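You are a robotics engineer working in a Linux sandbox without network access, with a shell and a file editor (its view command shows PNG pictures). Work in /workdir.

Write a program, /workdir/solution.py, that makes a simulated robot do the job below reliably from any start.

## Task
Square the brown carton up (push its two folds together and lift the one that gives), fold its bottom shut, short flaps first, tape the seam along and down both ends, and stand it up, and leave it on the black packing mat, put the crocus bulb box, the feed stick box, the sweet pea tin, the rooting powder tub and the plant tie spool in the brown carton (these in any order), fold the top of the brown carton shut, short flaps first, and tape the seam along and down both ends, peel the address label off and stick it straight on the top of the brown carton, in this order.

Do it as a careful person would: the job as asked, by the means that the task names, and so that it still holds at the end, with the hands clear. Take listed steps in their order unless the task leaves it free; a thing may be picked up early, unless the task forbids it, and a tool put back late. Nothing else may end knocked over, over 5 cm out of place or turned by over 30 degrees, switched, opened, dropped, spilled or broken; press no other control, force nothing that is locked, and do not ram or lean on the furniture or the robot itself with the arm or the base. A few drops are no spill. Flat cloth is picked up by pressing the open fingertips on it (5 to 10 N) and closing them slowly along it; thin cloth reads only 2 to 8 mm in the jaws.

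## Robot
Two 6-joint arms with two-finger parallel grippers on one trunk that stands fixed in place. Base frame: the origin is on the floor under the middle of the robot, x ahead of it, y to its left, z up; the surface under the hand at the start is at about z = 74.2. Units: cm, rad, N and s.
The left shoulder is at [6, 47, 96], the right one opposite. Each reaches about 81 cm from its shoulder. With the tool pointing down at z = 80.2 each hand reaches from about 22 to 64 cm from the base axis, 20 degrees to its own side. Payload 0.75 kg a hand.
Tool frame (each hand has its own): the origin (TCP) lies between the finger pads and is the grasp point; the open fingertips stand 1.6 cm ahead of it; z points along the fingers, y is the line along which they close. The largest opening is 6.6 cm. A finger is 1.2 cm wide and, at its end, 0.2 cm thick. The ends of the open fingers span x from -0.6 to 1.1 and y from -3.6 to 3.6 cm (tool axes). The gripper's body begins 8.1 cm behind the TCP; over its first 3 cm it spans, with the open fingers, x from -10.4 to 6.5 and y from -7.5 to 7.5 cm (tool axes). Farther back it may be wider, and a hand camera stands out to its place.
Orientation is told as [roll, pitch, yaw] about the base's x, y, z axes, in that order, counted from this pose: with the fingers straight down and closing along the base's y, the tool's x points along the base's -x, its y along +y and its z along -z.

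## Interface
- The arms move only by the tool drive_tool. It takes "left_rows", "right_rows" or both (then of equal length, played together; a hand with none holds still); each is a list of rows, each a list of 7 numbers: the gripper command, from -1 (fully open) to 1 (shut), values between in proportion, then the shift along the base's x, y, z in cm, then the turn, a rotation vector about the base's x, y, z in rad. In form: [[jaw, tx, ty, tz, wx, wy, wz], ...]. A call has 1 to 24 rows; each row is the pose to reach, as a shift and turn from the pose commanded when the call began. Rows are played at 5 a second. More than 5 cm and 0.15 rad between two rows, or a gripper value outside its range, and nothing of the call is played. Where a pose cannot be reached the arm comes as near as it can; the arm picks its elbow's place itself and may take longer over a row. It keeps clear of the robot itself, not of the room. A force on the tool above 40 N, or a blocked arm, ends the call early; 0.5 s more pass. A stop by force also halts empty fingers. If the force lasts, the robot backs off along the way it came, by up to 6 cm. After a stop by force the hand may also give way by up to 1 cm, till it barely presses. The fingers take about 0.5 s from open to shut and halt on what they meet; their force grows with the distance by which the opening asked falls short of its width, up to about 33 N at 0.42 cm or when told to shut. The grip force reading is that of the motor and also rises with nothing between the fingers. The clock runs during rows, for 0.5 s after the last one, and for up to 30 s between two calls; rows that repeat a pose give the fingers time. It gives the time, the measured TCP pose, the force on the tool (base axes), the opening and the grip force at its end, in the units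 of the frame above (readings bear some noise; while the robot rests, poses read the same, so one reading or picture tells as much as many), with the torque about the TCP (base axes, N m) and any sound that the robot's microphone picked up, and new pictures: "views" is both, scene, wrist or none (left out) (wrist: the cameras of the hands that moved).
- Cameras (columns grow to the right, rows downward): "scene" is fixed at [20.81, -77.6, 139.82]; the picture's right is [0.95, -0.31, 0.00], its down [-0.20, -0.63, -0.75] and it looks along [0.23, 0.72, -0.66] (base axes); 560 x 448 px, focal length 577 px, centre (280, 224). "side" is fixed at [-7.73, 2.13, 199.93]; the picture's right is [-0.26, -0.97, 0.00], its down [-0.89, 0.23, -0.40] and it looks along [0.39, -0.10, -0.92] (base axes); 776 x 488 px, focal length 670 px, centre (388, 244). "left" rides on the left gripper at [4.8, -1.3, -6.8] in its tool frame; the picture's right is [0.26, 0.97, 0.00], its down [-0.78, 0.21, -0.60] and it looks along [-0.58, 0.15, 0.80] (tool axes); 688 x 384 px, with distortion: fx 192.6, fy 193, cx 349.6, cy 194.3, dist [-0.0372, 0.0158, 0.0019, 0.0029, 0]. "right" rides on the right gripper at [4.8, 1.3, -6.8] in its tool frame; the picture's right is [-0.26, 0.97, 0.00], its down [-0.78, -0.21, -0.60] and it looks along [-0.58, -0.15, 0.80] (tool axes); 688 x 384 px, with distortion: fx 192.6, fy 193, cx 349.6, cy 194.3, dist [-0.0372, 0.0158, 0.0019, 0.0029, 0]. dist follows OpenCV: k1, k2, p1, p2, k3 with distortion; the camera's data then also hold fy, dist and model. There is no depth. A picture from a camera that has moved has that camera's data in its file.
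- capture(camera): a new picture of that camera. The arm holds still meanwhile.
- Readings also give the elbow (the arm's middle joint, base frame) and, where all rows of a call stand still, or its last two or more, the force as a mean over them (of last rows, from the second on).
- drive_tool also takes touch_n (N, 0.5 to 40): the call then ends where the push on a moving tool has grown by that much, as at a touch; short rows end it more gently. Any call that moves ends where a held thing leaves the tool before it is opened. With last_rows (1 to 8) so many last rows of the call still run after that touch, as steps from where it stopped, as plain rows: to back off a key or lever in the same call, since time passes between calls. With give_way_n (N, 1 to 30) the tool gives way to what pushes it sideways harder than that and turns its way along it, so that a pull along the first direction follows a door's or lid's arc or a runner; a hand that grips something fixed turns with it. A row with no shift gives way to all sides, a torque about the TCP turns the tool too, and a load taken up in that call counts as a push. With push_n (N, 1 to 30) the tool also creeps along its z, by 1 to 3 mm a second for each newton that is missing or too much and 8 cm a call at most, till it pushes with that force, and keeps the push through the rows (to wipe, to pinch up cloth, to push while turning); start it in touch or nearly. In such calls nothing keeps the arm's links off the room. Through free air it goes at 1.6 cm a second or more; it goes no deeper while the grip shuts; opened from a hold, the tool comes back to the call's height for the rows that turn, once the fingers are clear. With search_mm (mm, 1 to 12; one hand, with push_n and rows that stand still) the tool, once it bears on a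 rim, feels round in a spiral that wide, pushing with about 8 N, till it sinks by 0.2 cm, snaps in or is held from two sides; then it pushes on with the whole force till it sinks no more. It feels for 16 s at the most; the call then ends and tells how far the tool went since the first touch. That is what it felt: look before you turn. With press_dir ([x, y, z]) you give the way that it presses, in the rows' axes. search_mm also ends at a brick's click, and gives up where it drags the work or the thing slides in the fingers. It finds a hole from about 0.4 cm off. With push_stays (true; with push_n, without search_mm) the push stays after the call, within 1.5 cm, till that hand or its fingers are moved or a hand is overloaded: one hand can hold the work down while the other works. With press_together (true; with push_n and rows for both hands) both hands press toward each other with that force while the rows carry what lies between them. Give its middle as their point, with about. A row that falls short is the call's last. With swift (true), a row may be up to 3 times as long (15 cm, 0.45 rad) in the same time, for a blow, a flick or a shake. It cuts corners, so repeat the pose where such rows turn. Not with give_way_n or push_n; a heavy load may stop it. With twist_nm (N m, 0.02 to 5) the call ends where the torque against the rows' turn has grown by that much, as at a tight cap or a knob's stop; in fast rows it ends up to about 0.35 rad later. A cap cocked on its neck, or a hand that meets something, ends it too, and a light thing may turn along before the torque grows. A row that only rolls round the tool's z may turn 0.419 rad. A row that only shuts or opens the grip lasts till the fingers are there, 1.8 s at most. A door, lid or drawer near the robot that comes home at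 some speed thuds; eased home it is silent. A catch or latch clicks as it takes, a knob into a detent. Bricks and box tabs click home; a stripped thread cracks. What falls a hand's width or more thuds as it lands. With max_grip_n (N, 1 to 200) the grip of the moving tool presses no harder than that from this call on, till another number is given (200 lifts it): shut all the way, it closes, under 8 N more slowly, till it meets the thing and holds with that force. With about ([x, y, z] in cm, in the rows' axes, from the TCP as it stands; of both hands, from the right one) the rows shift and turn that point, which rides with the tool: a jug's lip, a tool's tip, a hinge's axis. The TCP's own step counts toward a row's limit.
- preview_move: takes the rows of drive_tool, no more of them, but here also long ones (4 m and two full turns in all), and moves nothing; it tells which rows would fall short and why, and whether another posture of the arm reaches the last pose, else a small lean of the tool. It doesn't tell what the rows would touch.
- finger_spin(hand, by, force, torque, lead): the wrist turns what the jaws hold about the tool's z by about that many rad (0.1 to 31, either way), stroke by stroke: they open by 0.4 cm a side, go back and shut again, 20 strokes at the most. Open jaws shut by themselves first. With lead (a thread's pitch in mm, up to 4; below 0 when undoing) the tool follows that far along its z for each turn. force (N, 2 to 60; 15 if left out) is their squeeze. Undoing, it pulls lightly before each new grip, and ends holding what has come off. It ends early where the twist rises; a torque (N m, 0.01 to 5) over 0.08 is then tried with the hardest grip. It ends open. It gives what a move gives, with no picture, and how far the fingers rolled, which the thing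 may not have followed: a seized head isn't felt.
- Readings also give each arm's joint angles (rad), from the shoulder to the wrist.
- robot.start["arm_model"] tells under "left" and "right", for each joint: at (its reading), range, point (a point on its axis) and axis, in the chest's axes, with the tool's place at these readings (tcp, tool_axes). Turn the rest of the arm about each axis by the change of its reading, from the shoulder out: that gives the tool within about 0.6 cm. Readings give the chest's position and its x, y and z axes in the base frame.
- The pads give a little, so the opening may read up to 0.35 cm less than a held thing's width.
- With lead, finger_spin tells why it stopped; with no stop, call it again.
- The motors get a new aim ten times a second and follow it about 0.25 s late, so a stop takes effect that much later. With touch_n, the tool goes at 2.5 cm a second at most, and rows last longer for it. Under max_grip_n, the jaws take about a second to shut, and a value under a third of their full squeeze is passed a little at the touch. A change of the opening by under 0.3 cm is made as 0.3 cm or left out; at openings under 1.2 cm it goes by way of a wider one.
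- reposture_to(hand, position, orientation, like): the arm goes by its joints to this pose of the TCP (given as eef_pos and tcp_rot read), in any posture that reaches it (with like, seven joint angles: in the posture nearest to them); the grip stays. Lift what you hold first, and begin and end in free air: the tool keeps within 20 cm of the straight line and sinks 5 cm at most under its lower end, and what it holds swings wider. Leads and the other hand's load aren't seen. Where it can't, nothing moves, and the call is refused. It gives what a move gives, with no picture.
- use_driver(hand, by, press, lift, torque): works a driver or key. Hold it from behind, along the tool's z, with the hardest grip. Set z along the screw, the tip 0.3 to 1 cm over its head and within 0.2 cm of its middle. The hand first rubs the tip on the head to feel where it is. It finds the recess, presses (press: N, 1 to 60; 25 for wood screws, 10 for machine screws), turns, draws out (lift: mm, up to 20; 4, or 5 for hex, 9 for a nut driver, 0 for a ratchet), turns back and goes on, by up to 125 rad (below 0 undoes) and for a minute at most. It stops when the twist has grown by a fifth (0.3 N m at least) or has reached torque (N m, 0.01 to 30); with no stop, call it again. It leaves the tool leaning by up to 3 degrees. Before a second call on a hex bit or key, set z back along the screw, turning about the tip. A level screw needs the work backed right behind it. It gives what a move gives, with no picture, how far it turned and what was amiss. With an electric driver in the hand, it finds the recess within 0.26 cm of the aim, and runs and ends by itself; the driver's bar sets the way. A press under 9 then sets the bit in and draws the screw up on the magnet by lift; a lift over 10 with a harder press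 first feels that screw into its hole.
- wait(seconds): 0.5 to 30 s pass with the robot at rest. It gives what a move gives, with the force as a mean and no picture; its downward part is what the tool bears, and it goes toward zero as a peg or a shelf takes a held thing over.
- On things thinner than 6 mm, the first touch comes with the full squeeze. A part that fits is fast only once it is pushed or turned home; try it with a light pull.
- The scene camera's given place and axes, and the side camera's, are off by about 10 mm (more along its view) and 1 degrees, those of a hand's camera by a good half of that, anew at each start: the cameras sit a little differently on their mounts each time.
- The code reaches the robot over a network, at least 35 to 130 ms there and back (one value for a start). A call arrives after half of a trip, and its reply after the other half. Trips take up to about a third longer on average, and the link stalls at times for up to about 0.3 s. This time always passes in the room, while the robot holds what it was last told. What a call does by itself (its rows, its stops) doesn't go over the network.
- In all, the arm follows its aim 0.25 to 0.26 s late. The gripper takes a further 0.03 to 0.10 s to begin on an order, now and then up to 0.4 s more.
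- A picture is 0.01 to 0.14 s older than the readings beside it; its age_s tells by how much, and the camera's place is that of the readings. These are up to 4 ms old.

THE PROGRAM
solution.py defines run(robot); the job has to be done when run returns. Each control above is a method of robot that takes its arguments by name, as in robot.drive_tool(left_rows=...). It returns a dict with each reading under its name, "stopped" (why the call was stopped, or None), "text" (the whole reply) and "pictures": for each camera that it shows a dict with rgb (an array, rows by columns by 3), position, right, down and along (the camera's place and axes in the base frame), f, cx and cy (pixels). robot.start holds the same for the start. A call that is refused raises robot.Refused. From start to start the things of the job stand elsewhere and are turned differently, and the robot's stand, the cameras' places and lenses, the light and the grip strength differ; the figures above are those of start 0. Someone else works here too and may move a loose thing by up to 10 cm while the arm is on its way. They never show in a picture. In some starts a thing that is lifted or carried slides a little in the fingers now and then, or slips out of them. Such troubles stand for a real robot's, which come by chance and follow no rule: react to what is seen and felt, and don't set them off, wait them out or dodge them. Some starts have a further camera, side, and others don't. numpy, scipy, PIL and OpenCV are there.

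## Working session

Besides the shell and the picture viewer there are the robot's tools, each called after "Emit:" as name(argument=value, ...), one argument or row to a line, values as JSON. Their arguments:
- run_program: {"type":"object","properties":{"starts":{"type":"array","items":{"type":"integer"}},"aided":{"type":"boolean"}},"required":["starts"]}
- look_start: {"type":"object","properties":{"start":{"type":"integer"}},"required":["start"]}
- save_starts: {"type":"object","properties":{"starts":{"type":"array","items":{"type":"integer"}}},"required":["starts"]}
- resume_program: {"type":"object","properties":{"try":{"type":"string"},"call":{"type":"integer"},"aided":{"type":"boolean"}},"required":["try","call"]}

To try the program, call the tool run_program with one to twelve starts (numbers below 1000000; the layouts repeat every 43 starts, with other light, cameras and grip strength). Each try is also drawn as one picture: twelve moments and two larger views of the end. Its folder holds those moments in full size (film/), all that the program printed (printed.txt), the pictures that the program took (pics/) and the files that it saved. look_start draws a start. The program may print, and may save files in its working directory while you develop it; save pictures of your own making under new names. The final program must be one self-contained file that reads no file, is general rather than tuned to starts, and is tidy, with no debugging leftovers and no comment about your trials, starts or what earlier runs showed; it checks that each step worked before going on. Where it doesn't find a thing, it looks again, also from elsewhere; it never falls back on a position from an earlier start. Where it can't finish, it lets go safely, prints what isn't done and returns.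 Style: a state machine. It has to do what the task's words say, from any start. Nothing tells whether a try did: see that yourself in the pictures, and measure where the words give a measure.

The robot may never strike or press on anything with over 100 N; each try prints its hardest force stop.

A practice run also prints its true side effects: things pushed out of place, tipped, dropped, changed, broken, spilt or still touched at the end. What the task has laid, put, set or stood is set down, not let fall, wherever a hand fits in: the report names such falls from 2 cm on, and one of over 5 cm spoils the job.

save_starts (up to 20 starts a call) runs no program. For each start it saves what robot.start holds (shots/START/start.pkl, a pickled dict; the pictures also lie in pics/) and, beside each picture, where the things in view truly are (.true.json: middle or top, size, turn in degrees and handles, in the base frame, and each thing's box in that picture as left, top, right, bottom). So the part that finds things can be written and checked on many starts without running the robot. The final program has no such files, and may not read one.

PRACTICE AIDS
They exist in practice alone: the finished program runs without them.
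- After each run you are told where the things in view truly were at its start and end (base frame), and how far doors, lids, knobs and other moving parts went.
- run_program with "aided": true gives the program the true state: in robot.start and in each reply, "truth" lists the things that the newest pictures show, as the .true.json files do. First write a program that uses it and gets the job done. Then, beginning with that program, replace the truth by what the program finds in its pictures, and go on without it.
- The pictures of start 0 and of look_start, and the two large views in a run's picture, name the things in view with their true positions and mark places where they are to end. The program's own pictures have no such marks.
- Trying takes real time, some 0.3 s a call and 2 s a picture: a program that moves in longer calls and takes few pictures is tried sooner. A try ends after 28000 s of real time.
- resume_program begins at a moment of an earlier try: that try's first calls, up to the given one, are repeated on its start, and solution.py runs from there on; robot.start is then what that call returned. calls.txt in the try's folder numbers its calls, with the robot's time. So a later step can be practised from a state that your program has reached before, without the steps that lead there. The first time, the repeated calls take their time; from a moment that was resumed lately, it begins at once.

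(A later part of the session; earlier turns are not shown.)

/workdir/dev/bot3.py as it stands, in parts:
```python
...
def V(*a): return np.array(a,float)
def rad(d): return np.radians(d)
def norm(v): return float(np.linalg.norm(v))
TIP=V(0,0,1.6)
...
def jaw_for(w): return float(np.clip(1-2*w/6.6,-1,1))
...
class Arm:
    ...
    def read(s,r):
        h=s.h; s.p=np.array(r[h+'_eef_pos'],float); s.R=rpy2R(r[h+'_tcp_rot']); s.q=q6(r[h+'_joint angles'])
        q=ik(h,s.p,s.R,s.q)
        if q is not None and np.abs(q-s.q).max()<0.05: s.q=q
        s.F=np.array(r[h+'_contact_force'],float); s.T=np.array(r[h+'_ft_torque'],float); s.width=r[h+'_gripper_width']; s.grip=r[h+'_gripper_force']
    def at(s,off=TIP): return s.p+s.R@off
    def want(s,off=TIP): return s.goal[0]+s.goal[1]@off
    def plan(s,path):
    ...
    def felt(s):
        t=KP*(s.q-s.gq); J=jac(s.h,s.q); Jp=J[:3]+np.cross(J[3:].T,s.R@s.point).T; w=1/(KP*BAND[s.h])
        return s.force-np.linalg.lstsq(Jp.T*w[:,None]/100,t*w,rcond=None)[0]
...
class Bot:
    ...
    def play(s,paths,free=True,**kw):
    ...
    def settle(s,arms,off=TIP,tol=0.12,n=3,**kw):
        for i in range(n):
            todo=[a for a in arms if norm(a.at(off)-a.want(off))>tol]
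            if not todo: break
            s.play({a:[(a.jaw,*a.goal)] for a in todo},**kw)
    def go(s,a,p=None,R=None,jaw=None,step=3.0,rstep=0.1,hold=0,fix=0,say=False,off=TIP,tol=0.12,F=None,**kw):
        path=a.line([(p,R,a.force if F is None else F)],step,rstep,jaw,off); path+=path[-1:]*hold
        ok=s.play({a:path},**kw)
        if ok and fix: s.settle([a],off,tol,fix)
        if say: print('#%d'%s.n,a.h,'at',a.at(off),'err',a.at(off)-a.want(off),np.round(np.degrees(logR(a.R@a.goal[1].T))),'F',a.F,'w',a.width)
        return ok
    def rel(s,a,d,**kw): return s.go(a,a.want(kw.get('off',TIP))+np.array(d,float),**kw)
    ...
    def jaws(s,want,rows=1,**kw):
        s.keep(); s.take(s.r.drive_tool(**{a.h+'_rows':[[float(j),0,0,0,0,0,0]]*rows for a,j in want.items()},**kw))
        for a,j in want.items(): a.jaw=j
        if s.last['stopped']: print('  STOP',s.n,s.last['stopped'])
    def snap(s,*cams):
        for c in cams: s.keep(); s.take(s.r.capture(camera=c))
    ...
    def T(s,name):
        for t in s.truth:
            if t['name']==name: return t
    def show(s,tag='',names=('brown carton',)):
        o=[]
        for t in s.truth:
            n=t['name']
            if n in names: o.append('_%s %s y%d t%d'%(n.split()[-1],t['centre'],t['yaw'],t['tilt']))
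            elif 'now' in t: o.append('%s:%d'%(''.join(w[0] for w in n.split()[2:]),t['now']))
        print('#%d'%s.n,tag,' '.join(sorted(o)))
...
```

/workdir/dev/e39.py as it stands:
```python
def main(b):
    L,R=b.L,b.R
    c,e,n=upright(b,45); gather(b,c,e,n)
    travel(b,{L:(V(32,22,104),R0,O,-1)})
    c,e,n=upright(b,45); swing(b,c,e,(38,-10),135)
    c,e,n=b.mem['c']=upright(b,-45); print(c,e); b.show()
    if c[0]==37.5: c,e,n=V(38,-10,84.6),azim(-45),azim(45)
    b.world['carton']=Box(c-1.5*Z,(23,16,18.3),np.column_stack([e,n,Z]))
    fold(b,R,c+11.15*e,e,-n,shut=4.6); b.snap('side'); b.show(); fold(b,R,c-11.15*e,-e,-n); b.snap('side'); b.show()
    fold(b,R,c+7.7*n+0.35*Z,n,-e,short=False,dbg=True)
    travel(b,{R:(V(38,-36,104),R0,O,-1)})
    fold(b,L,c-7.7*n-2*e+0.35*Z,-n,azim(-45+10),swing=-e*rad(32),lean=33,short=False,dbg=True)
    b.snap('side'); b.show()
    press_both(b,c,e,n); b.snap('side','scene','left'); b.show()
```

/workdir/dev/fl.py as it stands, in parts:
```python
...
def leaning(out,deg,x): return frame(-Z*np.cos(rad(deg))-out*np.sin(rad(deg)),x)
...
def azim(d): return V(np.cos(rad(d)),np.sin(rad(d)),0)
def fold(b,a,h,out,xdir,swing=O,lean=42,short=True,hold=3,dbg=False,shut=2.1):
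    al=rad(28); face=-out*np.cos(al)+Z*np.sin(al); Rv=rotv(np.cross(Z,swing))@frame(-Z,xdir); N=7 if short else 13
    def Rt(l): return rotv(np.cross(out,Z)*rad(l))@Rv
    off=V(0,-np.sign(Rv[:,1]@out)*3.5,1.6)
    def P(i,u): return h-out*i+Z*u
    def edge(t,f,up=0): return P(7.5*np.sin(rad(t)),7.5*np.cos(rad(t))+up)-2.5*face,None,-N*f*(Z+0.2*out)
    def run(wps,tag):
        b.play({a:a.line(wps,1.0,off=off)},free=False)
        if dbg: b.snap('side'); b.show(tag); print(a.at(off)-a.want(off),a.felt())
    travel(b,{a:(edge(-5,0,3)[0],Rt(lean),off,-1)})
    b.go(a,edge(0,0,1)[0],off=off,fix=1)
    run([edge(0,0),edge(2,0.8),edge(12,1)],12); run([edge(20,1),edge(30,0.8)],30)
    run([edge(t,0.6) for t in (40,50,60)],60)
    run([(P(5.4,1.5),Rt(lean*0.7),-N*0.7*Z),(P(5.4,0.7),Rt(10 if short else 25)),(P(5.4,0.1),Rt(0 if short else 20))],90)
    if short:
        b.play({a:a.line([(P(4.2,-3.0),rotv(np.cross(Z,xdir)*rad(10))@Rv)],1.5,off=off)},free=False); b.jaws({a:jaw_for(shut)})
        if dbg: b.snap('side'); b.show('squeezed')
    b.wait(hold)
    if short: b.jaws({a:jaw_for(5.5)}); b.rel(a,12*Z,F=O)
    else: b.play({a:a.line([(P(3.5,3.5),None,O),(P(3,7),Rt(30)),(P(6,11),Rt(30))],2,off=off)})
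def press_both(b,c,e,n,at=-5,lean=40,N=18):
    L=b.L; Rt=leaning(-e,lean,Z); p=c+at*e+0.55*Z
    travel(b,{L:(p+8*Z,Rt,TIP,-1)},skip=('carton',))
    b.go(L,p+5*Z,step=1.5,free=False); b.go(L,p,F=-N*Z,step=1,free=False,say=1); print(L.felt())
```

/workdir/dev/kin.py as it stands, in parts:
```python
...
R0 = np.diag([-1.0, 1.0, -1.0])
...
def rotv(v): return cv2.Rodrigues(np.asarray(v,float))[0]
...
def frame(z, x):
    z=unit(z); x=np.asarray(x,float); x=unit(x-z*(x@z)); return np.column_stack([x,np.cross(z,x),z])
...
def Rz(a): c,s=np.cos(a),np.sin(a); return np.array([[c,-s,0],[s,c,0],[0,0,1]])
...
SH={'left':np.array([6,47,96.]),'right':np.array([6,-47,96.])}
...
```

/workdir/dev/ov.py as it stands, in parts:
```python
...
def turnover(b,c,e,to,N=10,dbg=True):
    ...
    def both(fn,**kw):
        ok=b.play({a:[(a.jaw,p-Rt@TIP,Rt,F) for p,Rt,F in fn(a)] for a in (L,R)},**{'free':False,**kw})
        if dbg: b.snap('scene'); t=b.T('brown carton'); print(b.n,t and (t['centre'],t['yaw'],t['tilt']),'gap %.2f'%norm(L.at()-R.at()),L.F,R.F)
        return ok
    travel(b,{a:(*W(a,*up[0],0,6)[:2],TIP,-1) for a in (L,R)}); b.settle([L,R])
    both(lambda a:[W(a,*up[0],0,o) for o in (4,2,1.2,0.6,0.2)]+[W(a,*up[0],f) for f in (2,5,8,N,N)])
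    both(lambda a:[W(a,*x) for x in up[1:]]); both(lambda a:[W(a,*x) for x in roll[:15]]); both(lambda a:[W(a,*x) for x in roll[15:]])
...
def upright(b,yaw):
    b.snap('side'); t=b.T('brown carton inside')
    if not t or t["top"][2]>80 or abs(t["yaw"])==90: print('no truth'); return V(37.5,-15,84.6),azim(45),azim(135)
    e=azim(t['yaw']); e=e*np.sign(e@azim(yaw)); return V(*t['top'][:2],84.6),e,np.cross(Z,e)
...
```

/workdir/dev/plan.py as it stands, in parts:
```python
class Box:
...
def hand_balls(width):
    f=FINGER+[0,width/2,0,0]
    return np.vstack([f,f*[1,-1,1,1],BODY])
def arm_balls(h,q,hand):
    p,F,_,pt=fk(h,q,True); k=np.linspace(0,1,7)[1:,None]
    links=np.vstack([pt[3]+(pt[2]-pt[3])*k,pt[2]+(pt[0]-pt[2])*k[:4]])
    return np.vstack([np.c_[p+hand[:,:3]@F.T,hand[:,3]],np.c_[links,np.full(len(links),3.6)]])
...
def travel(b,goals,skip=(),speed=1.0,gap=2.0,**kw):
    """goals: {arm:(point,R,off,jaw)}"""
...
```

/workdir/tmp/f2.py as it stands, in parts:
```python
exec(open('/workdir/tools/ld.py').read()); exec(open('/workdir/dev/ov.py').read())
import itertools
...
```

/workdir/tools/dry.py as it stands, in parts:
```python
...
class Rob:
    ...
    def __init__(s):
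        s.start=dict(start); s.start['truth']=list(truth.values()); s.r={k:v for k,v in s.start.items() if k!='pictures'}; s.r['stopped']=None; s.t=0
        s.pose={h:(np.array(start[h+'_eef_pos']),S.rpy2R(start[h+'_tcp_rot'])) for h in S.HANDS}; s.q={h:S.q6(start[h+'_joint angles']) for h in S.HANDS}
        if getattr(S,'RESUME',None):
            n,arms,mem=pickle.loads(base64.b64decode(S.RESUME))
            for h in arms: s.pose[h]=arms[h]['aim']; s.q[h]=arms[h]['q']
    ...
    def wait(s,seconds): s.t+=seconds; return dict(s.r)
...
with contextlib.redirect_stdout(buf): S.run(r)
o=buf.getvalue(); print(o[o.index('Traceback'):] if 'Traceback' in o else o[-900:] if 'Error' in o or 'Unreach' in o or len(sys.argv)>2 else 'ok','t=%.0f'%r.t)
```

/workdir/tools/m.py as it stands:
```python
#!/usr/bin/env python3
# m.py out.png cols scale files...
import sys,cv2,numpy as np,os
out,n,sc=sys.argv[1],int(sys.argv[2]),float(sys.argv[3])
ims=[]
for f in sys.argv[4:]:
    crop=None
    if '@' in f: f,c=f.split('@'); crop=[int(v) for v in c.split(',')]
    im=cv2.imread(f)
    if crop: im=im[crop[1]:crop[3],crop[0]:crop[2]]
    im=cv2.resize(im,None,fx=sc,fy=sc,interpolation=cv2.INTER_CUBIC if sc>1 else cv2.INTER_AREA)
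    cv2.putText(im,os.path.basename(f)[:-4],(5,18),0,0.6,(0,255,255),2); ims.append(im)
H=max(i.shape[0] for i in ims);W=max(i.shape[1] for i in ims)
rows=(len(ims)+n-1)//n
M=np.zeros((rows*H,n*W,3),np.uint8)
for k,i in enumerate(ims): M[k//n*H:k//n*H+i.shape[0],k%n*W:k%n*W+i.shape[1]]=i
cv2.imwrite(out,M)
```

View /workdir/tmp/a.png

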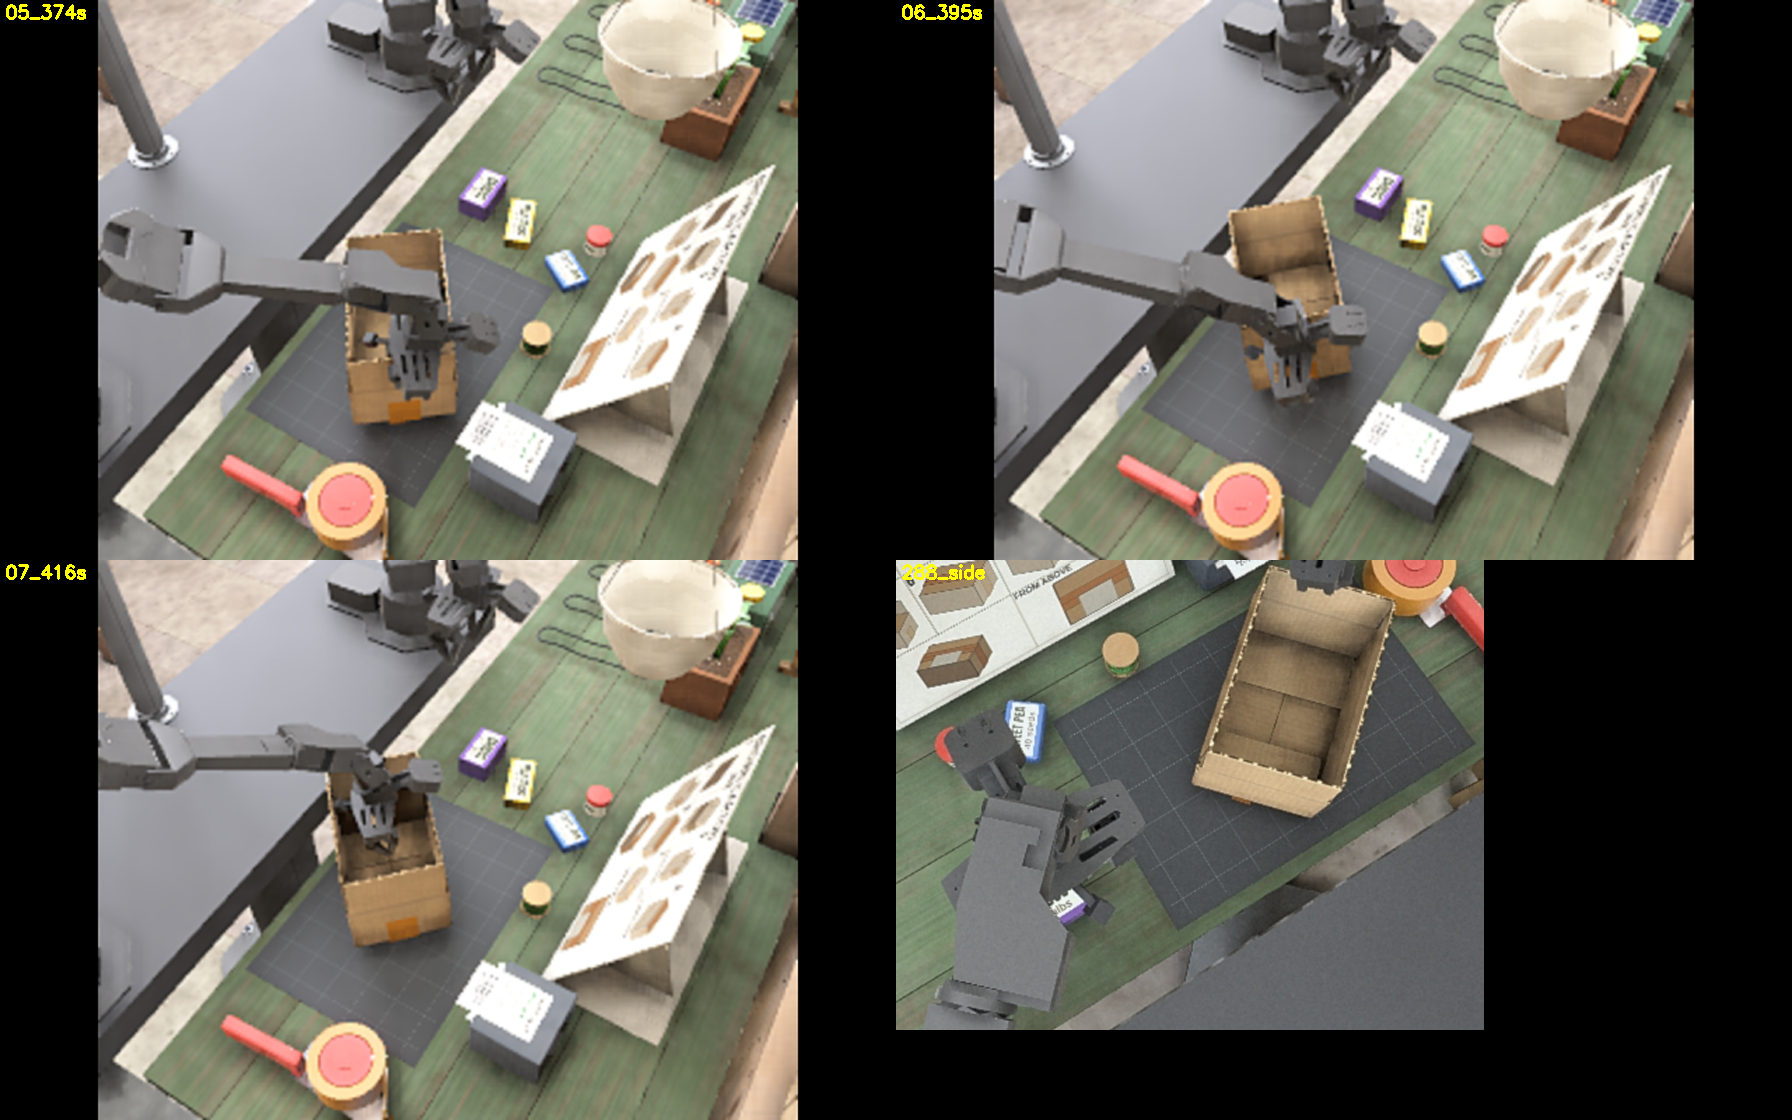

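```bash
cd /workdir; sed -i 's/gather(b,c,e,n)$/gather(b,c,e,n,(6.9,))/' dev/e39.py; python3 - <<'E'
s=open('/workdir/dev/fl.py').read()
s=s.replace("shut=2.1):","shut=2.1,t0=0):").replace("edge(-5,0,3)[0]","edge(t0-5,0,3)[0]").replace("b.go(a,edge(0,0,1)[0]","b.go(a,edge(t0,0,1)[0]").replace("run([edge(0,0),edge(2,0.8),edge(12,1)],12)","run([edge(t0,0),edge(t0+2,0.8),edge(12,1)],12)")
open('/workdir/dev/fl.py','w').write(s)
s=open('/workdir/dev/e39.py').read()
s=s.replace("short=False,dbg=True","short=False,dbg=True,t0=-9")
open('/workdir/dev/e39.py','w').write(s)
E
./mk -r 064 207 dev/sq.py dev/fl.py dev/gun.py dev/ov.py dev/e39.py; python3 tools/dry.py
```

```text
ok t=115
```

Emit:
resume_program(
  try="064_start21",
  call=207,
  aided=true,
)

```text
start 21: the program ran to its end; ended at 460 s after 82 calls; force stops 0; side effects: sw carton back is still touched; sw carton right top is still touched; sw carton back top is still touched; picture: runs/066_start21/film.png
truly, at the start (base frame, cm): brown carton middle [38.5, 0.5, 74.4], turned -90.0 degrees; black packing mat top [38.5, -7.0, 74.2], turned 90.0 degrees; crocus bulb box middle [33.4, 27.2, 76.0], turned -89.0 degrees; brown carton inside top [34.0, 0.5, 82.0], turned -90.0 degrees; feed stick box middle [42.5, 24.8, 75.2], turned -70.0 degrees; sweet pea tin middle [54.4, 19.2, 75.1], turned -37.0 degrees; rooting powder tub middle [56.6, 27.4, 76.0], turned -85.0 degrees; plant tie spool middle [56.5, 3.4, 76.0], turned 29.0 degrees; address label middle [61.5, -17.0, 81.5], turned -90.0 degrees; hanging planter middle [57.0, 41.0, 121.1], turned 90.0 degrees; brown carton front bottom flap middle [29.6, 0.5, 74.4], turned to 0.0 degrees (shut 90.0, open 0.0); brown carton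 back bottom flap middle [29.6, -14.5, 75.3], turned to 0.0 degrees (shut 90.0, open 0.0); brown carton left wall middle [38.5, 4.0, 75.0], turned to 2.0 degrees (shut 90.0, open 0.0); brown carton left bottom flap middle [30.0, 4.0, 75.0], turned to 0.0 degrees (shut 90.0, open 0.0); brown carton back wall middle [38.5, -14.5, 75.3], turned to 178.0 degrees (shut 90.0, open 0.0); brown carton left top flap middle [47.0, 4.0, 75.0], turned to 0.0 degrees (shut 90.0, open 0.0)
truly, at the end (base frame, cm): brown carton middle [29.8, -16.7, 79.8], turned 129.0 degrees; crocus bulb box middle [33.4, 27.2, 76.0], turned -89.0 degrees; brown carton inside top [35.6, -12.0, 75.2], turned 129.0 degrees; feed stick box middle [42.5, 24.8, 75.2], turned -70.0 degrees; sweet pea tin middle [54.4, 19.2, 75.1], turned -37.0 degrees; rooting powder tub middle [56.6, 27.4, 76.0], turned -85.0 degrees; plant tie spool middle [56.5, 3.4, 76.0], turned 29.0 degrees; address label middle [61.5, -17.0, 81.5], turned -90.0 degrees; brown carton right top flap middle [31.1, -5.7, 83.5], turned to 101.3 degrees (shut 90.0, open 0.0); brown carton back top flap middle [40.0, -7.6, 87.9], turned to 29.0 degrees (shut 90.0, open 0.0); brown carton right wall middle [28.5, -2.9, 79.6], turned to 87.4 degrees (shut 90.0, open 0.0); brown carton back wall middle [41.3, -6.6, 79.4], turned to 92.6 degrees (shut 90.0, open 0.0); brown carton right bottom flap middle [30.9, -5.9, 74.9], turned to 89.7 degrees (shut 90.0, open 0.0); brown carton back bottom flap middle [38.2, -9.1, 74.4], turned to 89.3 degrees (shut 90.0, open 0.0); brown carton left top flap middle [40.2, -17.5, 85.0], turned to 79.8 degrees (shut 90.0, open 0.0); brown carton front bottom flap middle [32.6, -14.4, 74.6], turned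 to 88.5 degrees (shut 90.0, open 0.0)
truly, parts that move: brown carton front bottom flap turns from 90 (shut) to 0 (open) degrees: 0 at the start, 0 to 88.5 on the way, 88.5 at the end; brown carton back bottom flap turns from 90 (shut) to 0 (open) degrees: 0 at the start, 0 to 89.8 on the way, 89.3 at the end; brown carton left wall turns from 90 (shut) to 0 (open) degrees: 2 at the start, 2 to 87.4 on the way, 87.4 at the end; brown carton left bottom flap turns from 90 (shut) to 0 (open) degrees: 0 at the start, 0 to 90 on the way, 89.7 at the end; brown carton back wall turns from 90 (shut) to 0 (open) degrees: 178 at the start, 92.6 to 178 on the way, 92.6 at the end; brown carton left top flap turns from 90 (shut) to 0 (open) degrees: 0 at the start, 0 to 132 on the way, 79.8 at the end; brown carton front top flap turns from 90 (shut) to 0 (open) degrees: -30.2 at the start, -30.2 to -2 on the way, -21.5 at the end; brown carton back top flap turns from 90 (shut) to 0 (open) degrees: -40.8 at the start, -40.8 to 65.9 on the way, 29 at the end
#213 pushed _carton [32.0, -9.1, 79.9] y41 t92 bbf:89 btf:12 bw:92 fbf:88 ftf:-2 ltf:0 rtf:0
#215 free _carton [32.1, -8.8, 79.8] y40 t91 btf:-3 bw:92 fbf:88 ftf:-13 ltf:0 rtf:0
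[39.  -9.7 84.6] [ 0.64 -0.77 -0.  ]
#228  _carton [33.0, -14.7, 79.4] y130 t88 btf:-3 bw:92 ftf:-13 lbf:89 ltf:1 lw:87 rtf:0
#241  _carton [33.9, -16.1, 79.8] y128 t91 btf:-3 bw:92 ftf:-13 lbf:89 ltf:77 lw:87 rtf:0
  STOP 250 stopped in row 1 (right hand): the held thing left the tool; the commanded pose is now the measured one
#254  _carton [31.6, -14.0, 79.4] y126 t89 btf:-3 bw:92 ftf:-14 ltf:77 rbf:89 rtf:92 rw:87
#259 12 _carton [31.8, -13.9, 79.8] y126 t91 bbf:89 btf:23 bw:92 ftf:-14 ltf:77 rtf:92 rw:87
[-0.69 -0.38 -1.33] [ 1.39  0.2  -7.7 ]
#261 30 _carton [31.1, -14.7, 79.4] y127 t89 bbf:89 btf:24 bw:92 ftf:-14 ltf:77 rtf:92 rw:87
[-0.3  -0.08 -0.26] [ 1.46 -2.   -7.8 ]
#263 60 _carton [30.4, -15.5, 79.4] y127 t89 bbf:89 btf:28 bw:92 ftf:-14 ltf:79 rtf:92 rw:87
[0.86 0.71 2.43] [  5.59   5.74 -20.07]
#265 90 _carton [30.6, -15.3, 79.8] y127 t91 bbf:89 btf:62 bw:92 ftf:-14 ltf:86 lw:87 rtf:92
[0.42 0.49 0.87] [  2.92   2.33 -13.12]
#274 12 _carton [30.1, -15.8, 79.4] y127 t89 btf:27 bw:92 fbf:88 ftf:-14 ltf:79 rtf:92 rw:87
[ 0.84  1.54 -3.02] [-1.62  3.53  1.17]
#276 30 _carton [30.3, -15.6, 79.8] y127 t91 btf:27 bw:92 fbf:88 ftf:-14 ltf:79 rtf:92 rw:87
[ 0.6   1.2  -2.93] [ 0.44 -1.01  0.18]
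#278 60 _carton [31.0, -15.2, 81.2] y127 t97 btf:28 bw:92 fbf:88 ftf:-14 ltf:79 rtf:92 rw:87
[-0.36 -0.08 -0.07] [ 2.25 -0.18 -5.45]
#280 90 _carton [31.0, -15.2, 81.2] y126 t97 btf:35 fbf:88 ftf:-23 ltf:82 rbf:89 rtf:92 rw:87
[-0.92 -0.77  0.6 ] [ 1.48  1.24 -8.77]
#283  _carton [30.3, -14.6, 79.4] y122 t89 btf:27 bw:92 ftf:-21 ltf:79 lw:87 rtf:92 rw:87
#286 left at [35.47 -5.04 84.  ] err [-0.31  0.83 -1.15] [2. 1. 0.] F [-2.7  3.6 18.7] w 6.59
[  7.77 -15.21 -26.69]
#289  _carton [29.8, -16.7, 79.8] y129 t92 bbf:89 btf:29 bw:92 ltf:79 rbf:89 rtf:101 rw:87
```

```bash
cd /workdir; cat > dev/e40.py <<'E'
def main(b):
    L,R=b.L,b.R
    def loc():
        c,e,n=b.mem['c']=upright(b,-45); b.show(str(c)); b.world['carton']=Box(c-1.5*Z,(23,16,18.3),np.column_stack([e,n,Z])); return c,e,n
    c,e,n=loc()
    fold(b,R,c+11.15*e,e,-n,shut=4.6,hold=30); c,e,n=loc()
    fold(b,R,c-11.15*e,-e,-n,hold=0.5); c,e,n=loc()
    h=c+11.15*e; Rv=frame(-Z,-n)
    travel(b,{R:(h-0.7*e+9*Z,Rv,TIP,-1)}); b.go(R,h-1.5*e+2*Z,step=1.5); b.go(R,h-0.7*e-3*Z,step=1.5,free=False); b.jaws({R:jaw_for(2.1)}); b.wait(2); b.jaws({R:jaw_for(5.5)}); b.rel(R,12*Z); c,e,n=loc()
    fold(b,R,c+7.7*n+0.35*Z,n,-e,short=False,dbg=True,t0=-4)
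    travel(b,{R:(V(38,-36,104),R0,O,-1)}); c,e,n=loc()
    fold(b,L,c-7.7*n-2*e+0.35*Z,-n,Rz(rad(10))@e,swing=-e*rad(32),lean=33,short=False,dbg=True,t0=-12)
    c,e,n=loc()
    press_both(b,c,e,n); b.snap('side','scene','left'); b.show()
E
python3 - <<'E'
s=open('/workdir/dev/ov.py').read()
s=s.replace("""print('no truth'); return V(37.5,-15,84.6),azim(45),azim(135)""","""
        t=b.T('brown carton')
        if not t or t['centre'][2]<77: print('no truth'); return V(38,-10,84.6),azim(yaw),azim(yaw+90)
        e=azim(t['yaw']); c=V(*t['centre'][:2],84.6)-7.67*np.cross(Z,e); e=e*np.sign(e@azim(yaw)); return c,e,np.cross(Z,e)""")
open('/workdir/dev/ov.py','w').write(s)
E
./mk -r 066 228 dev/sq.py dev/fl.py dev/gun.py dev/ov.py dev/e40.py; python3 tools/dry.py; grep -n -A6 "def upright" dev/ov.py
```

```text
ok t=119
25:def upright(b,yaw):
26-    b.snap('side'); t=b.T('brown carton inside')
27-    if not t or t["top"][2]>80 or abs(t["yaw"])==90: 
28-        t=b.T('brown carton')
29-        if not t or t['centre'][2]<77: print('no truth'); return V(38,-10,84.6),azim(yaw),azim(yaw+90)
30-        e=azim(t['yaw']); c=V(*t['centre'][:2],84.6)-7.67*np.cross(Z,e); e=e*np.sign(e@azim(yaw)); return c,e,np.cross(Z,e)
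31-    e=azim(t['yaw']); e=e*np.sign(e@azim(yaw)); return V(*t['top'][:2],84.6),e,np.cross(Z,e)
```

Emit:
resume_program(
  try="066_start21",
  call=228,
  aided=true,
)

```text
start 21: the program ran to its end; ended at 478 s after 54 calls; force stops 0; side effects: sw carton front top is still touched; picture: runs/067_start21/film.png
truly, at the start (base frame, cm): brown carton middle [38.5, 0.5, 74.4], turned -90.0 degrees; black packing mat top [38.5, -7.0, 74.2], turned 90.0 degrees; crocus bulb box middle [33.4, 27.2, 76.0], turned -89.0 degrees; brown carton inside top [34.0, 0.5, 82.0], turned -90.0 degrees; feed stick box middle [42.5, 24.8, 75.2], turned -70.0 degrees; sweet pea tin middle [54.4, 19.2, 75.1], turned -37.0 degrees; rooting powder tub middle [56.6, 27.4, 76.0], turned -85.0 degrees; plant tie spool middle [56.5, 3.4, 76.0], turned 29.0 degrees; address label middle [61.5, -17.0, 81.5], turned -90.0 degrees; hanging planter middle [57.0, 41.0, 121.1], turned 90.0 degrees; brown carton front bottom flap middle [29.6, 0.5, 74.4], turned to 0.0 degrees (shut 90.0, open 0.0); brown carton back bottom flap middle [29.6, -14.5, 75.3], turned to 0.0 degrees (shut 90.0, open 0.0); brown carton left wall middle [38.5, 4.0, 75.0], turned to 2.0 degrees (shut 90.0, open 0.0); brown carton left bottom flap middle [30.0, 4.0, 75.0], turned to 0.0 degrees (shut 90.0, open 0.0); brown carton back wall middle [38.5, -14.5, 75.3], turned to 178.0 degrees (shut 90.0, open 0.0); brown carton left top flap middle [47.0, 4.0, 75.0], turned to 0.0 degrees (shut 90.0, open 0.0)
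truly, at the end (base frame, cm): brown carton middle [37.4, -12.3, 79.4], turned 122.0 degrees; black packing mat top [38.5, -7.0, 74.2], turned 90.0 degrees; crocus bulb box middle [33.4, 27.2, 76.0], turned -89.0 degrees; brown carton inside top [44.0, -8.3, 75.2], turned 122.0 degrees; feed stick box middle [42.5, 24.8, 75.2], turned -70.0 degrees; sweet pea tin middle [54.4, 19.2, 75.1], turned -37.0 degrees; rooting powder tub middle [56.6, 27.4, 76.0], turned -85.0 degrees; plant tie spool middle [56.5, 3.4, 76.0], turned 29.0 degrees; address label middle [61.5, -17.0, 81.5], turned -90.0 degrees; brown carton front top flap middle [35.3, -13.6, 87.5], turned to -35.8 degrees (shut 90.0, open 0.0); brown carton right top flap middle [39.9, -1.8, 84.4], turned to 88.6 degrees (shut 90.0, open 0.0); brown carton left top flap middle [47.4, -14.5, 84.5], turned to 86.8 degrees (shut 90.0, open 0.0); brown carton back top flap middle [47.5, -5.4, 87.4], turned to 48.5 degrees (shut 90.0, open 0.0); brown carton front bottom flap middle [40.7, -10.3, 74.4], turned to 88.5 degrees (shut 90.0, open 0.0); brown carton right wall middle [37.9, 1.5, 79.6], turned to 87.5 degrees (shut 90.0, open 0.0); brown carton left wall middle [49.6, -17.6, 79.6], turned to 87.5 degrees (shut 90.0, open 0.0)
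truly, parts that move: brown carton front bottom flap turns from 90 (shut) to 0 (open) degrees: 0 at the start, 0 to 88.5 on the way, 88.5 at the end; brown carton back bottom flap turns from 90 (shut) to 0 (open) degrees: 0 at the start, 0 to 89.8 on the way, 89.1 at the end; brown carton left wall turns from 90 (shut) to 0 (open) degrees: 2 at the start, 2 to 87.5 on the way, 87.5 at the end; brown carton left bottom flap turns from 90 (shut) to 0 (open) degrees: 0 at the start, 0 to 90 on the way, 89.7 at the end; brown carton back wall turns from 90 (shut) to 0 (open) degrees: 178 at the start, 92.5 to 178 on the way, 92.5 at the end; brown carton left top flap turns from 90 (shut) to 0 (open) degrees: 0 at the start, 0 to 146.5 on the way, 86.8 at the end; brown carton front top flap turns from 90 (shut) to 0 (open) degrees: -30.2 at the start, -35.8 to -2 on the way, -35.8 at the end; brown carton back top flap turns from 90 (shut) to 0 (open) degrees: -40.8 at the start, -40.8 to 87 on the way, 48.5 at the end
#229 [39.  -9.7 84.6] _carton [33.0, -14.7, 79.4] y130 t88 btf:-3 bw:92 ftf:-13 lbf:89 ltf:1 lw:87 rtf:0
#241 [ 39.8 -11.6  84.6] _carton [33.9, -16.2, 79.8] y128 t91 btf:-3 bw:92 ftf:-14 lbf:89 ltf:79 lw:87 rtf:0
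  STOP 249 stopped in row 1 (right hand): the held thing left the tool; the commanded pose is now the measured one
#253 [ 38.6 -10.8  84.6] _carton [32.4, -15.1, 79.8] y125 t91 btf:-3 bw:92 ftf:-14 ltf:79 rbf:89 rtf:87 rw:87
  STOP 257 stopped in row 1 (right hand): the held thing left the tool; the commanded pose is now the measured one
#261 [ 39.6 -11.5  84.6] _carton [33.2, -15.6, 79.8] y123 t91 btf:-3 bw:92 ftf:-14 lbf:89 ltf:86 lw:87 rtf:87
#266 12 _carton [33.2, -15.6, 79.8] y123 t92 btf:12 bw:92 ftf:-14 ltf:86 lw:87 rtf:87 rw:87
[-0.3  -0.37 -0.07] [  5.66   7.45 -18.61]
#268 30 _carton [33.3, -15.5, 80.2] y123 t93 btf:34 bw:92 ftf:-14 ltf:86 lw:87 rtf:88 rw:87
[-0.33 -0.44 -0.1 ] [  9.86  12.33 -18.44]
#270 60 _carton [33.2, -15.6, 79.8] y123 t91 btf:60 bw:92 ftf:-14 ltf:86 lw:87 rtf:88 rw:87
[-0.21 -0.37 -0.01] [ 12.25  11.77 -12.63]
#272 90 _carton [33.2, -15.6, 79.8] y123 t91 bbf:89 btf:86 bw:92 ftf:-14 ltf:89 rtf:89 rw:87
[-0.14  0.07  0.04] [  8.86  13.82 -14.43]
#276 [ 39.8 -11.3  84.6] _carton [33.2, -15.4, 79.4] y122 t88 btf:48 ftf:-14 ltf:86 lw:87 rtf:88
#282 12 _carton [37.4, -12.3, 79.4] y122 t88 btf:48 fbf:88 ftf:-35 ltf:86 lw:87 rtf:88 rw:87
[-0.51  0.1  -0.96] [ 2.69  2.29 -7.72]
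Traceback Unreachable left [ 31.16 -13.95  93.83] [ 1.04  0.76  1.    0.64  0.84 -3.07] [('main', 504), ('fold', 382), ('run', 378), ('play', 140), ('plan', 102)]
```

```bash
cd /workdir; ls runs/067_start21/film; python3 tools/m.py tmp/a.png 2 1.4 $(ls runs/067_start21/film/*.png | sed -n 10,12p) $(ls runs/067_start21/pics/*side.png | tail -1)@200,50,620,386
```

```text
00_333s.png
01_352s.png
02_352s.png
03_372s.png
04_372s.png
05_410s.png
06_410s.png
07_433s.png
08_433s.png
09_457s.png
10_457s.png
11_478s.png
```

View /workdir/tmp/a.png

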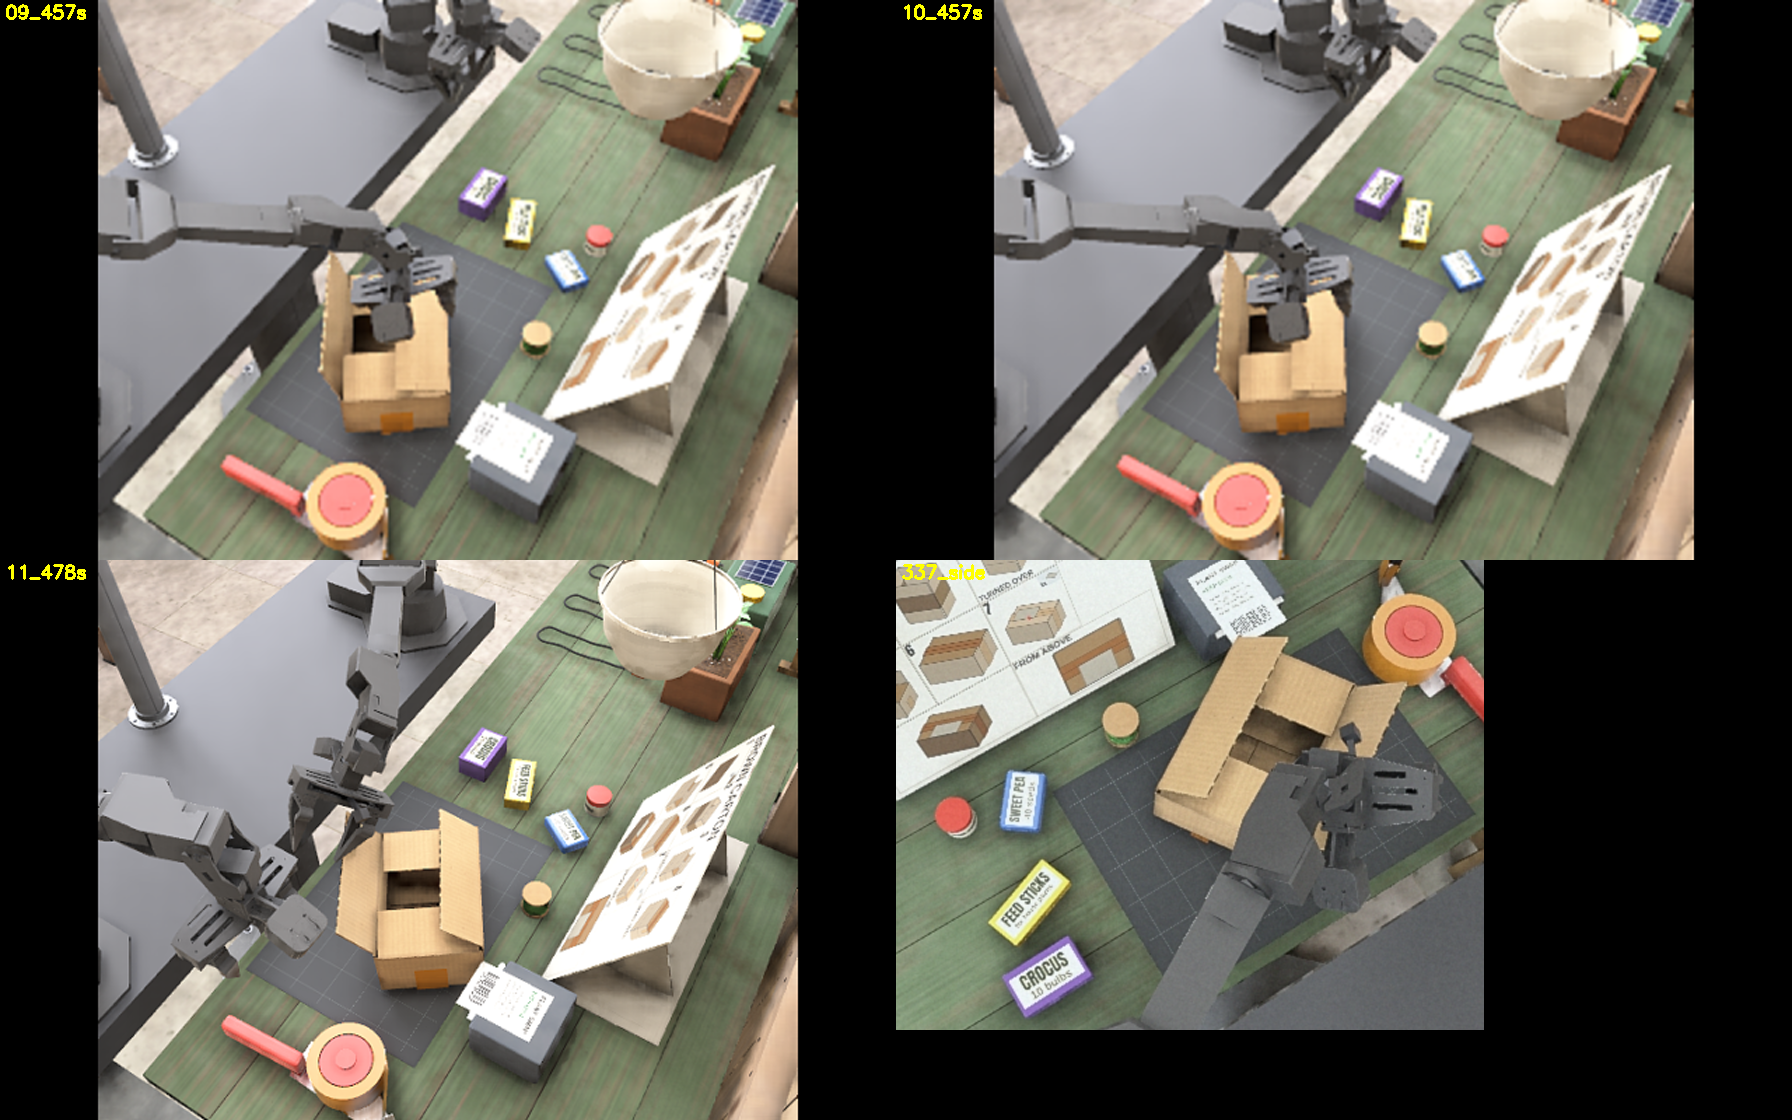

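```bash
cd /workdir; cat >> dev/fl.py <<'E'
def needlean(h,p,toward,least=0,far=57.8):
    for l in range(least,61,2):
        if norm(p+21.6*(Z*np.cos(rad(l))+toward*np.sin(rad(l)))-SH[h])<far: break
    return l
def gapof(b,paths):
    B=[np.array([arm_balls(a.h,v[3],hand_balls(3.3*(1-v[0]))) for v in a.plan(r)]) for a,r in paths.items()]; k=min(map(len,B)); B=[x[:k] for x in B]
    return (np.linalg.norm(B[0][:,:,None,:3]-B[1][:,None,:,:3],axis=-1)-B[0][:,:,None,3]-B[1][:,None,:,3]).min((1,2))
def close_long(b,c,e,n,t0=-35,dbg=True):
    L,R=b.L,b.R; out={L:-n,R:n}
    def W(a,t,f=0,up=0):
        o=out[a]; m=o*np.cos(rad(t))+Z*np.sin(rad(t)); k=np.clip((t-30)/55,0,1)
        p=c+0.35*Z+7.7*o+5*(Z*np.cos(rad(t))-o*np.sin(rad(t)))+0.5*m+up*Z+e*(-2-3*k if a is L else -1+6*k)
        Rt=leaning(-e,needlean('left',p,-e,40),Z) if a is L else leaning(-n,needlean('right',p,-n),-n)
        return p-Rt@TIP,Rt,-f*m
    def both(steps,tag,**kw):
        paths={a:[(1,*W(a,*x)) for x in steps] for a in (L,R)}; print('gap',gapof(b,paths).min())
        b.play(paths,**kw)
        if dbg: b.snap('side'); b.show(tag); print([(a.at()-a.want(),a.felt()) for a in (L,R)])
    travel(b,{a:(*W(a,t0,0,5)[:2],O,1) for a in (R,L)}); b.settle([L,R])
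    both([(t0,0,u) for u in (3.5,2,1)]+[(t,2) for t in np.arange(t0,41,8)],40,free=False)
    both([(t,f) for t,f in zip(np.linspace(46,90,8),np.linspace(3,8,8))]+[(90,8)]*3,90,free=False)
    both([(88,4),(80,0),(70,0,1),(60,0,2),(50,0,4),(50,0,6)],'free')
E
cat > dev/e41.py <<'E'
def main(b):
    L,R=b.L,b.R
    def loc():
        c,e,n=b.mem['c']=upright(b,-45); b.show(str(c)); b.world['carton']=Box(c-1.5*Z,(23,16,18.3),np.column_stack([e,n,Z])); return c,e,n
    c,e,n=loc()
    close_long(b,c,e,n)
    travel(b,{R:(V(38,-36,104),R0,O,-1)}); c,e,n=loc()
    press_both(b,c,e,n,N=14); b.snap('side','scene','left'); b.show()
E
./mk -r 067 261 dev/sq.py dev/fl.py dev/gun.py dev/ov.py dev/e41.py; python3 tools/dry.py 21 v
```

```text
11], [-3.05433, 3.05433]], 'point': [[6.0, 47.0, -4.8], [6.0, 47.0, 0.0], [6.0, 47.0, 0.0
  ++ 277 {'arm_model': {'left': {'at': [0.70319, 0.12427, 0.0, 1.60256, 0.00122, 1.43658, 0.69883], 'range': [[-3.05433, 3.05433], [-1.81514, 1.22173], [0.0, 0.0], [0.03491, 3.10669], [-3.05433, 3.05433], [-1.8326, 2.19911], [-3.05433, 3.05433]], 'point': [[6.0, 47.0, -4.8], [6.0, 47.0, 0.0], [6.0, 47.0, 0.0
  ++ 278 {'arm_model': {'left': {'at': [0.70319, 0.12427, 0.0, 1.60256, 0.00122, 1.43658, 0.69883], 'range': [[-3.05433, 3.05433], [-1.81514, 1.22173], [0.0, 0.0], [0.03491, 3.10669], [-3.05433, 3.05433], [-1.8326, 2.19911], [-3.05433, 3.05433]], 'point': [[6.0, 47.0, -4.8], [6.0, 47.0, 0.0], [6.0, 47.0, 0.0
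#278 left at [33.48 -5.2  81.62] err [-0.98  1.27 -3.53] [4. 2. 1.] F [ 0.1  0.  -1.3] w 6.59
[ 1.19 -0.24  0.84]
#281  _carton [38.5, 0.5, 74.4] y-90 t0 bbf:0 bw:178 fbf:0 lbf:0 ltf:0 lw:2
 t=25
```

```bash
cd /workdir; sed -i "s/if k!='pictures'}; s.r/if k not in('pictures','arm_model')}; s.r/" tools/dry.py; python3 tools/dry.py 21 v | cut -c1-200
```

```text
y-90 t0 bbf:0 bw:178 fbf:0 lbf:0 ltf:0 lw:2
[(array([1.25, 0.46, 1.38]), array([-0.33, -1.4 , -6.  ])), (array([-0.2 , -0.33,  0.23]), array([-0.09, -0.36, -5.24]))]
gap 0.30620133426140383
#271 90 _carton [38.5, 0.5, 74.4] y-90 t0 bbf:0 bw:178 fbf:0 lbf:0 ltf:0 lw:2
[(array([ 0.25,  0.76, -1.19]), array([-1.81,  1.16, -2.25])), (array([-0.44, -0.62, -1.16]), array([ 0.11, -0.06, -0.43]))]
gap 0.8177990798730199
#273 free _carton [38.5, 0.5, 74.4] y-90 t0 bbf:0 bw:178 fbf:0 lbf:0 ltf:0 lw:2
[(array([-0.05, -0.55,  2.84]), array([-0., -0.,  0.])), (array([-0.22,  0.45,  1.31]), array([0., 0., 0.]))]
no truth
#275 [ 38.  -10.   84.6] _carton [38.5, 0.5, 74.4] y-90 t0 bbf:0 bw:178 fbf:0 lbf:0 ltf:0 lw:2
#278 left at [33.48 -5.2  81.62] err [-0.98  1.27 -3.53] [4. 2. 1.] F [ 0.1  0.  -1.3] w 6.59
[ 1.19 -0.24  0.84]
#281  _carton [38.5, 0.5, 74.4] y-90 t0 bbf:0 bw:178 fbf:0 lbf:0 ltf:0 lw:2
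 t=25
```

```bash
cd /workdir; python3 - <<'E'
s=open('/workdir/dev/fl.py').read()
s=s.replace("    return (np.linalg.norm(B[0][:,:,None,:3]-B[1][:,None,:,:3],axis=-1)-B[0][:,:,None,3]-B[1][:,None,:,3]).min((1,2))",
"    D=np.linalg.norm(B[0][:,:,None,:3]-B[1][:,None,:,:3],axis=-1)-B[0][:,:,None,3]-B[1][:,None,:,3]\n    if DRY: print([(round(d.min(),1),*map(int,np.unravel_index(d.argmin(),d.shape))) for d in D])\n    return D.min((1,2))")
s="import os; DRY=os.getcwd().endswith('/tmp')\n"+s
open('/workdir/dev/fl.py','w').write(s)
E
./mk -r 067 261 dev/sq.py dev/fl.py dev/gun.py dev/ov.py dev/e41.py; sed -i 's/o\[-900:\]/o[-3000:]/' tools/dry.py; python3 tools/dry.py 21 v | grep '^\[(np\|^\[(-\?[0-9]' | sed 's/np.float64//g'
```

```text
[((6.2), 21, 27), ((6.6), 21, 27), ((7.0), 21, 27), ((7.4), 21, 27), ((7.1), 13, 21), ((6.4), 13, 21), ((5.3), 13, 17), ((4.4), 13, 17), ((3.4), 13, 17), ((2.4), 13, 17), ((1.5), 13, 17), ((0.3), 13, 17), ((-0.2), 13, 17)]
[((0.3), 13, 17), ((1.2), 13, 17), ((2.2), 13, 17), ((2.3), 21, 17), ((2.6), 21, 17), ((3.2), 21, 17), ((3.9), 21, 17), ((4.0), 21, 17), ((4.0), 21, 17), ((4.0), 21, 17), ((4.0), 21, 17)]
[((4.0), 21, 17), ((3.5), 21, 17), ((2.5), 21, 17), ((2.2), 21, 17), ((0.8), 13, 17), ((0.8), 13, 17)]
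```

```bash
cd /workdir; python3 - <<'E'
s=open('/workdir/dev/fl.py').read()
s=s.replace("else leaning(-n,needlean('right',p,-n),-n)","else rotv(n*rad(22))@leaning(-n,needlean('right',p+8*e-1.5*Z,-n),-n)")
s=s.replace("e*(-2-3*k if a is L else -1+6*k)","e*(-2-3*k if a is L else -1.5+4*k)")
open('/workdir/dev/fl.py','w').write(s)
E
./mk -r 067 261 dev/sq.py dev/fl.py dev/gun.py dev/ov.py dev/e41.py;  python3 tools/dry.py 21 v | grep '^\[(np\|^\[(-\?[0-9]\|Trace' | sed 's/np.float64//g'
```

```text
[((8.7), 21, 28), ((9.2), 21, 27), ((9.2), 21, 28), ((9.6), 21, 28), ((9.0), 13, 17), ((7.9), 13, 17), ((7.2), 13, 17), ((6.4), 13, 17), ((5.6), 13, 17), ((4.9), 13, 17), ((4.0), 13, 17), ((3.2), 13, 17), ((3.4), 13, 17)]
[((4.1), 13, 17), ((4.3), 21, 17), ((4.4), 21, 17), ((4.6), 21, 17), ((5.0), 21, 17), ((5.5), 21, 17), ((6.1), 21, 17), ((6.2), 21, 17), ((6.2), 21, 17), ((6.2), 21, 17), ((6.2), 21, 17)]
[((6.2), 21, 17), ((5.8), 21, 17), ((4.9), 21, 17), ((4.4), 21, 17), ((4.4), 21, 17), ((4.4), 21, 17)]
```

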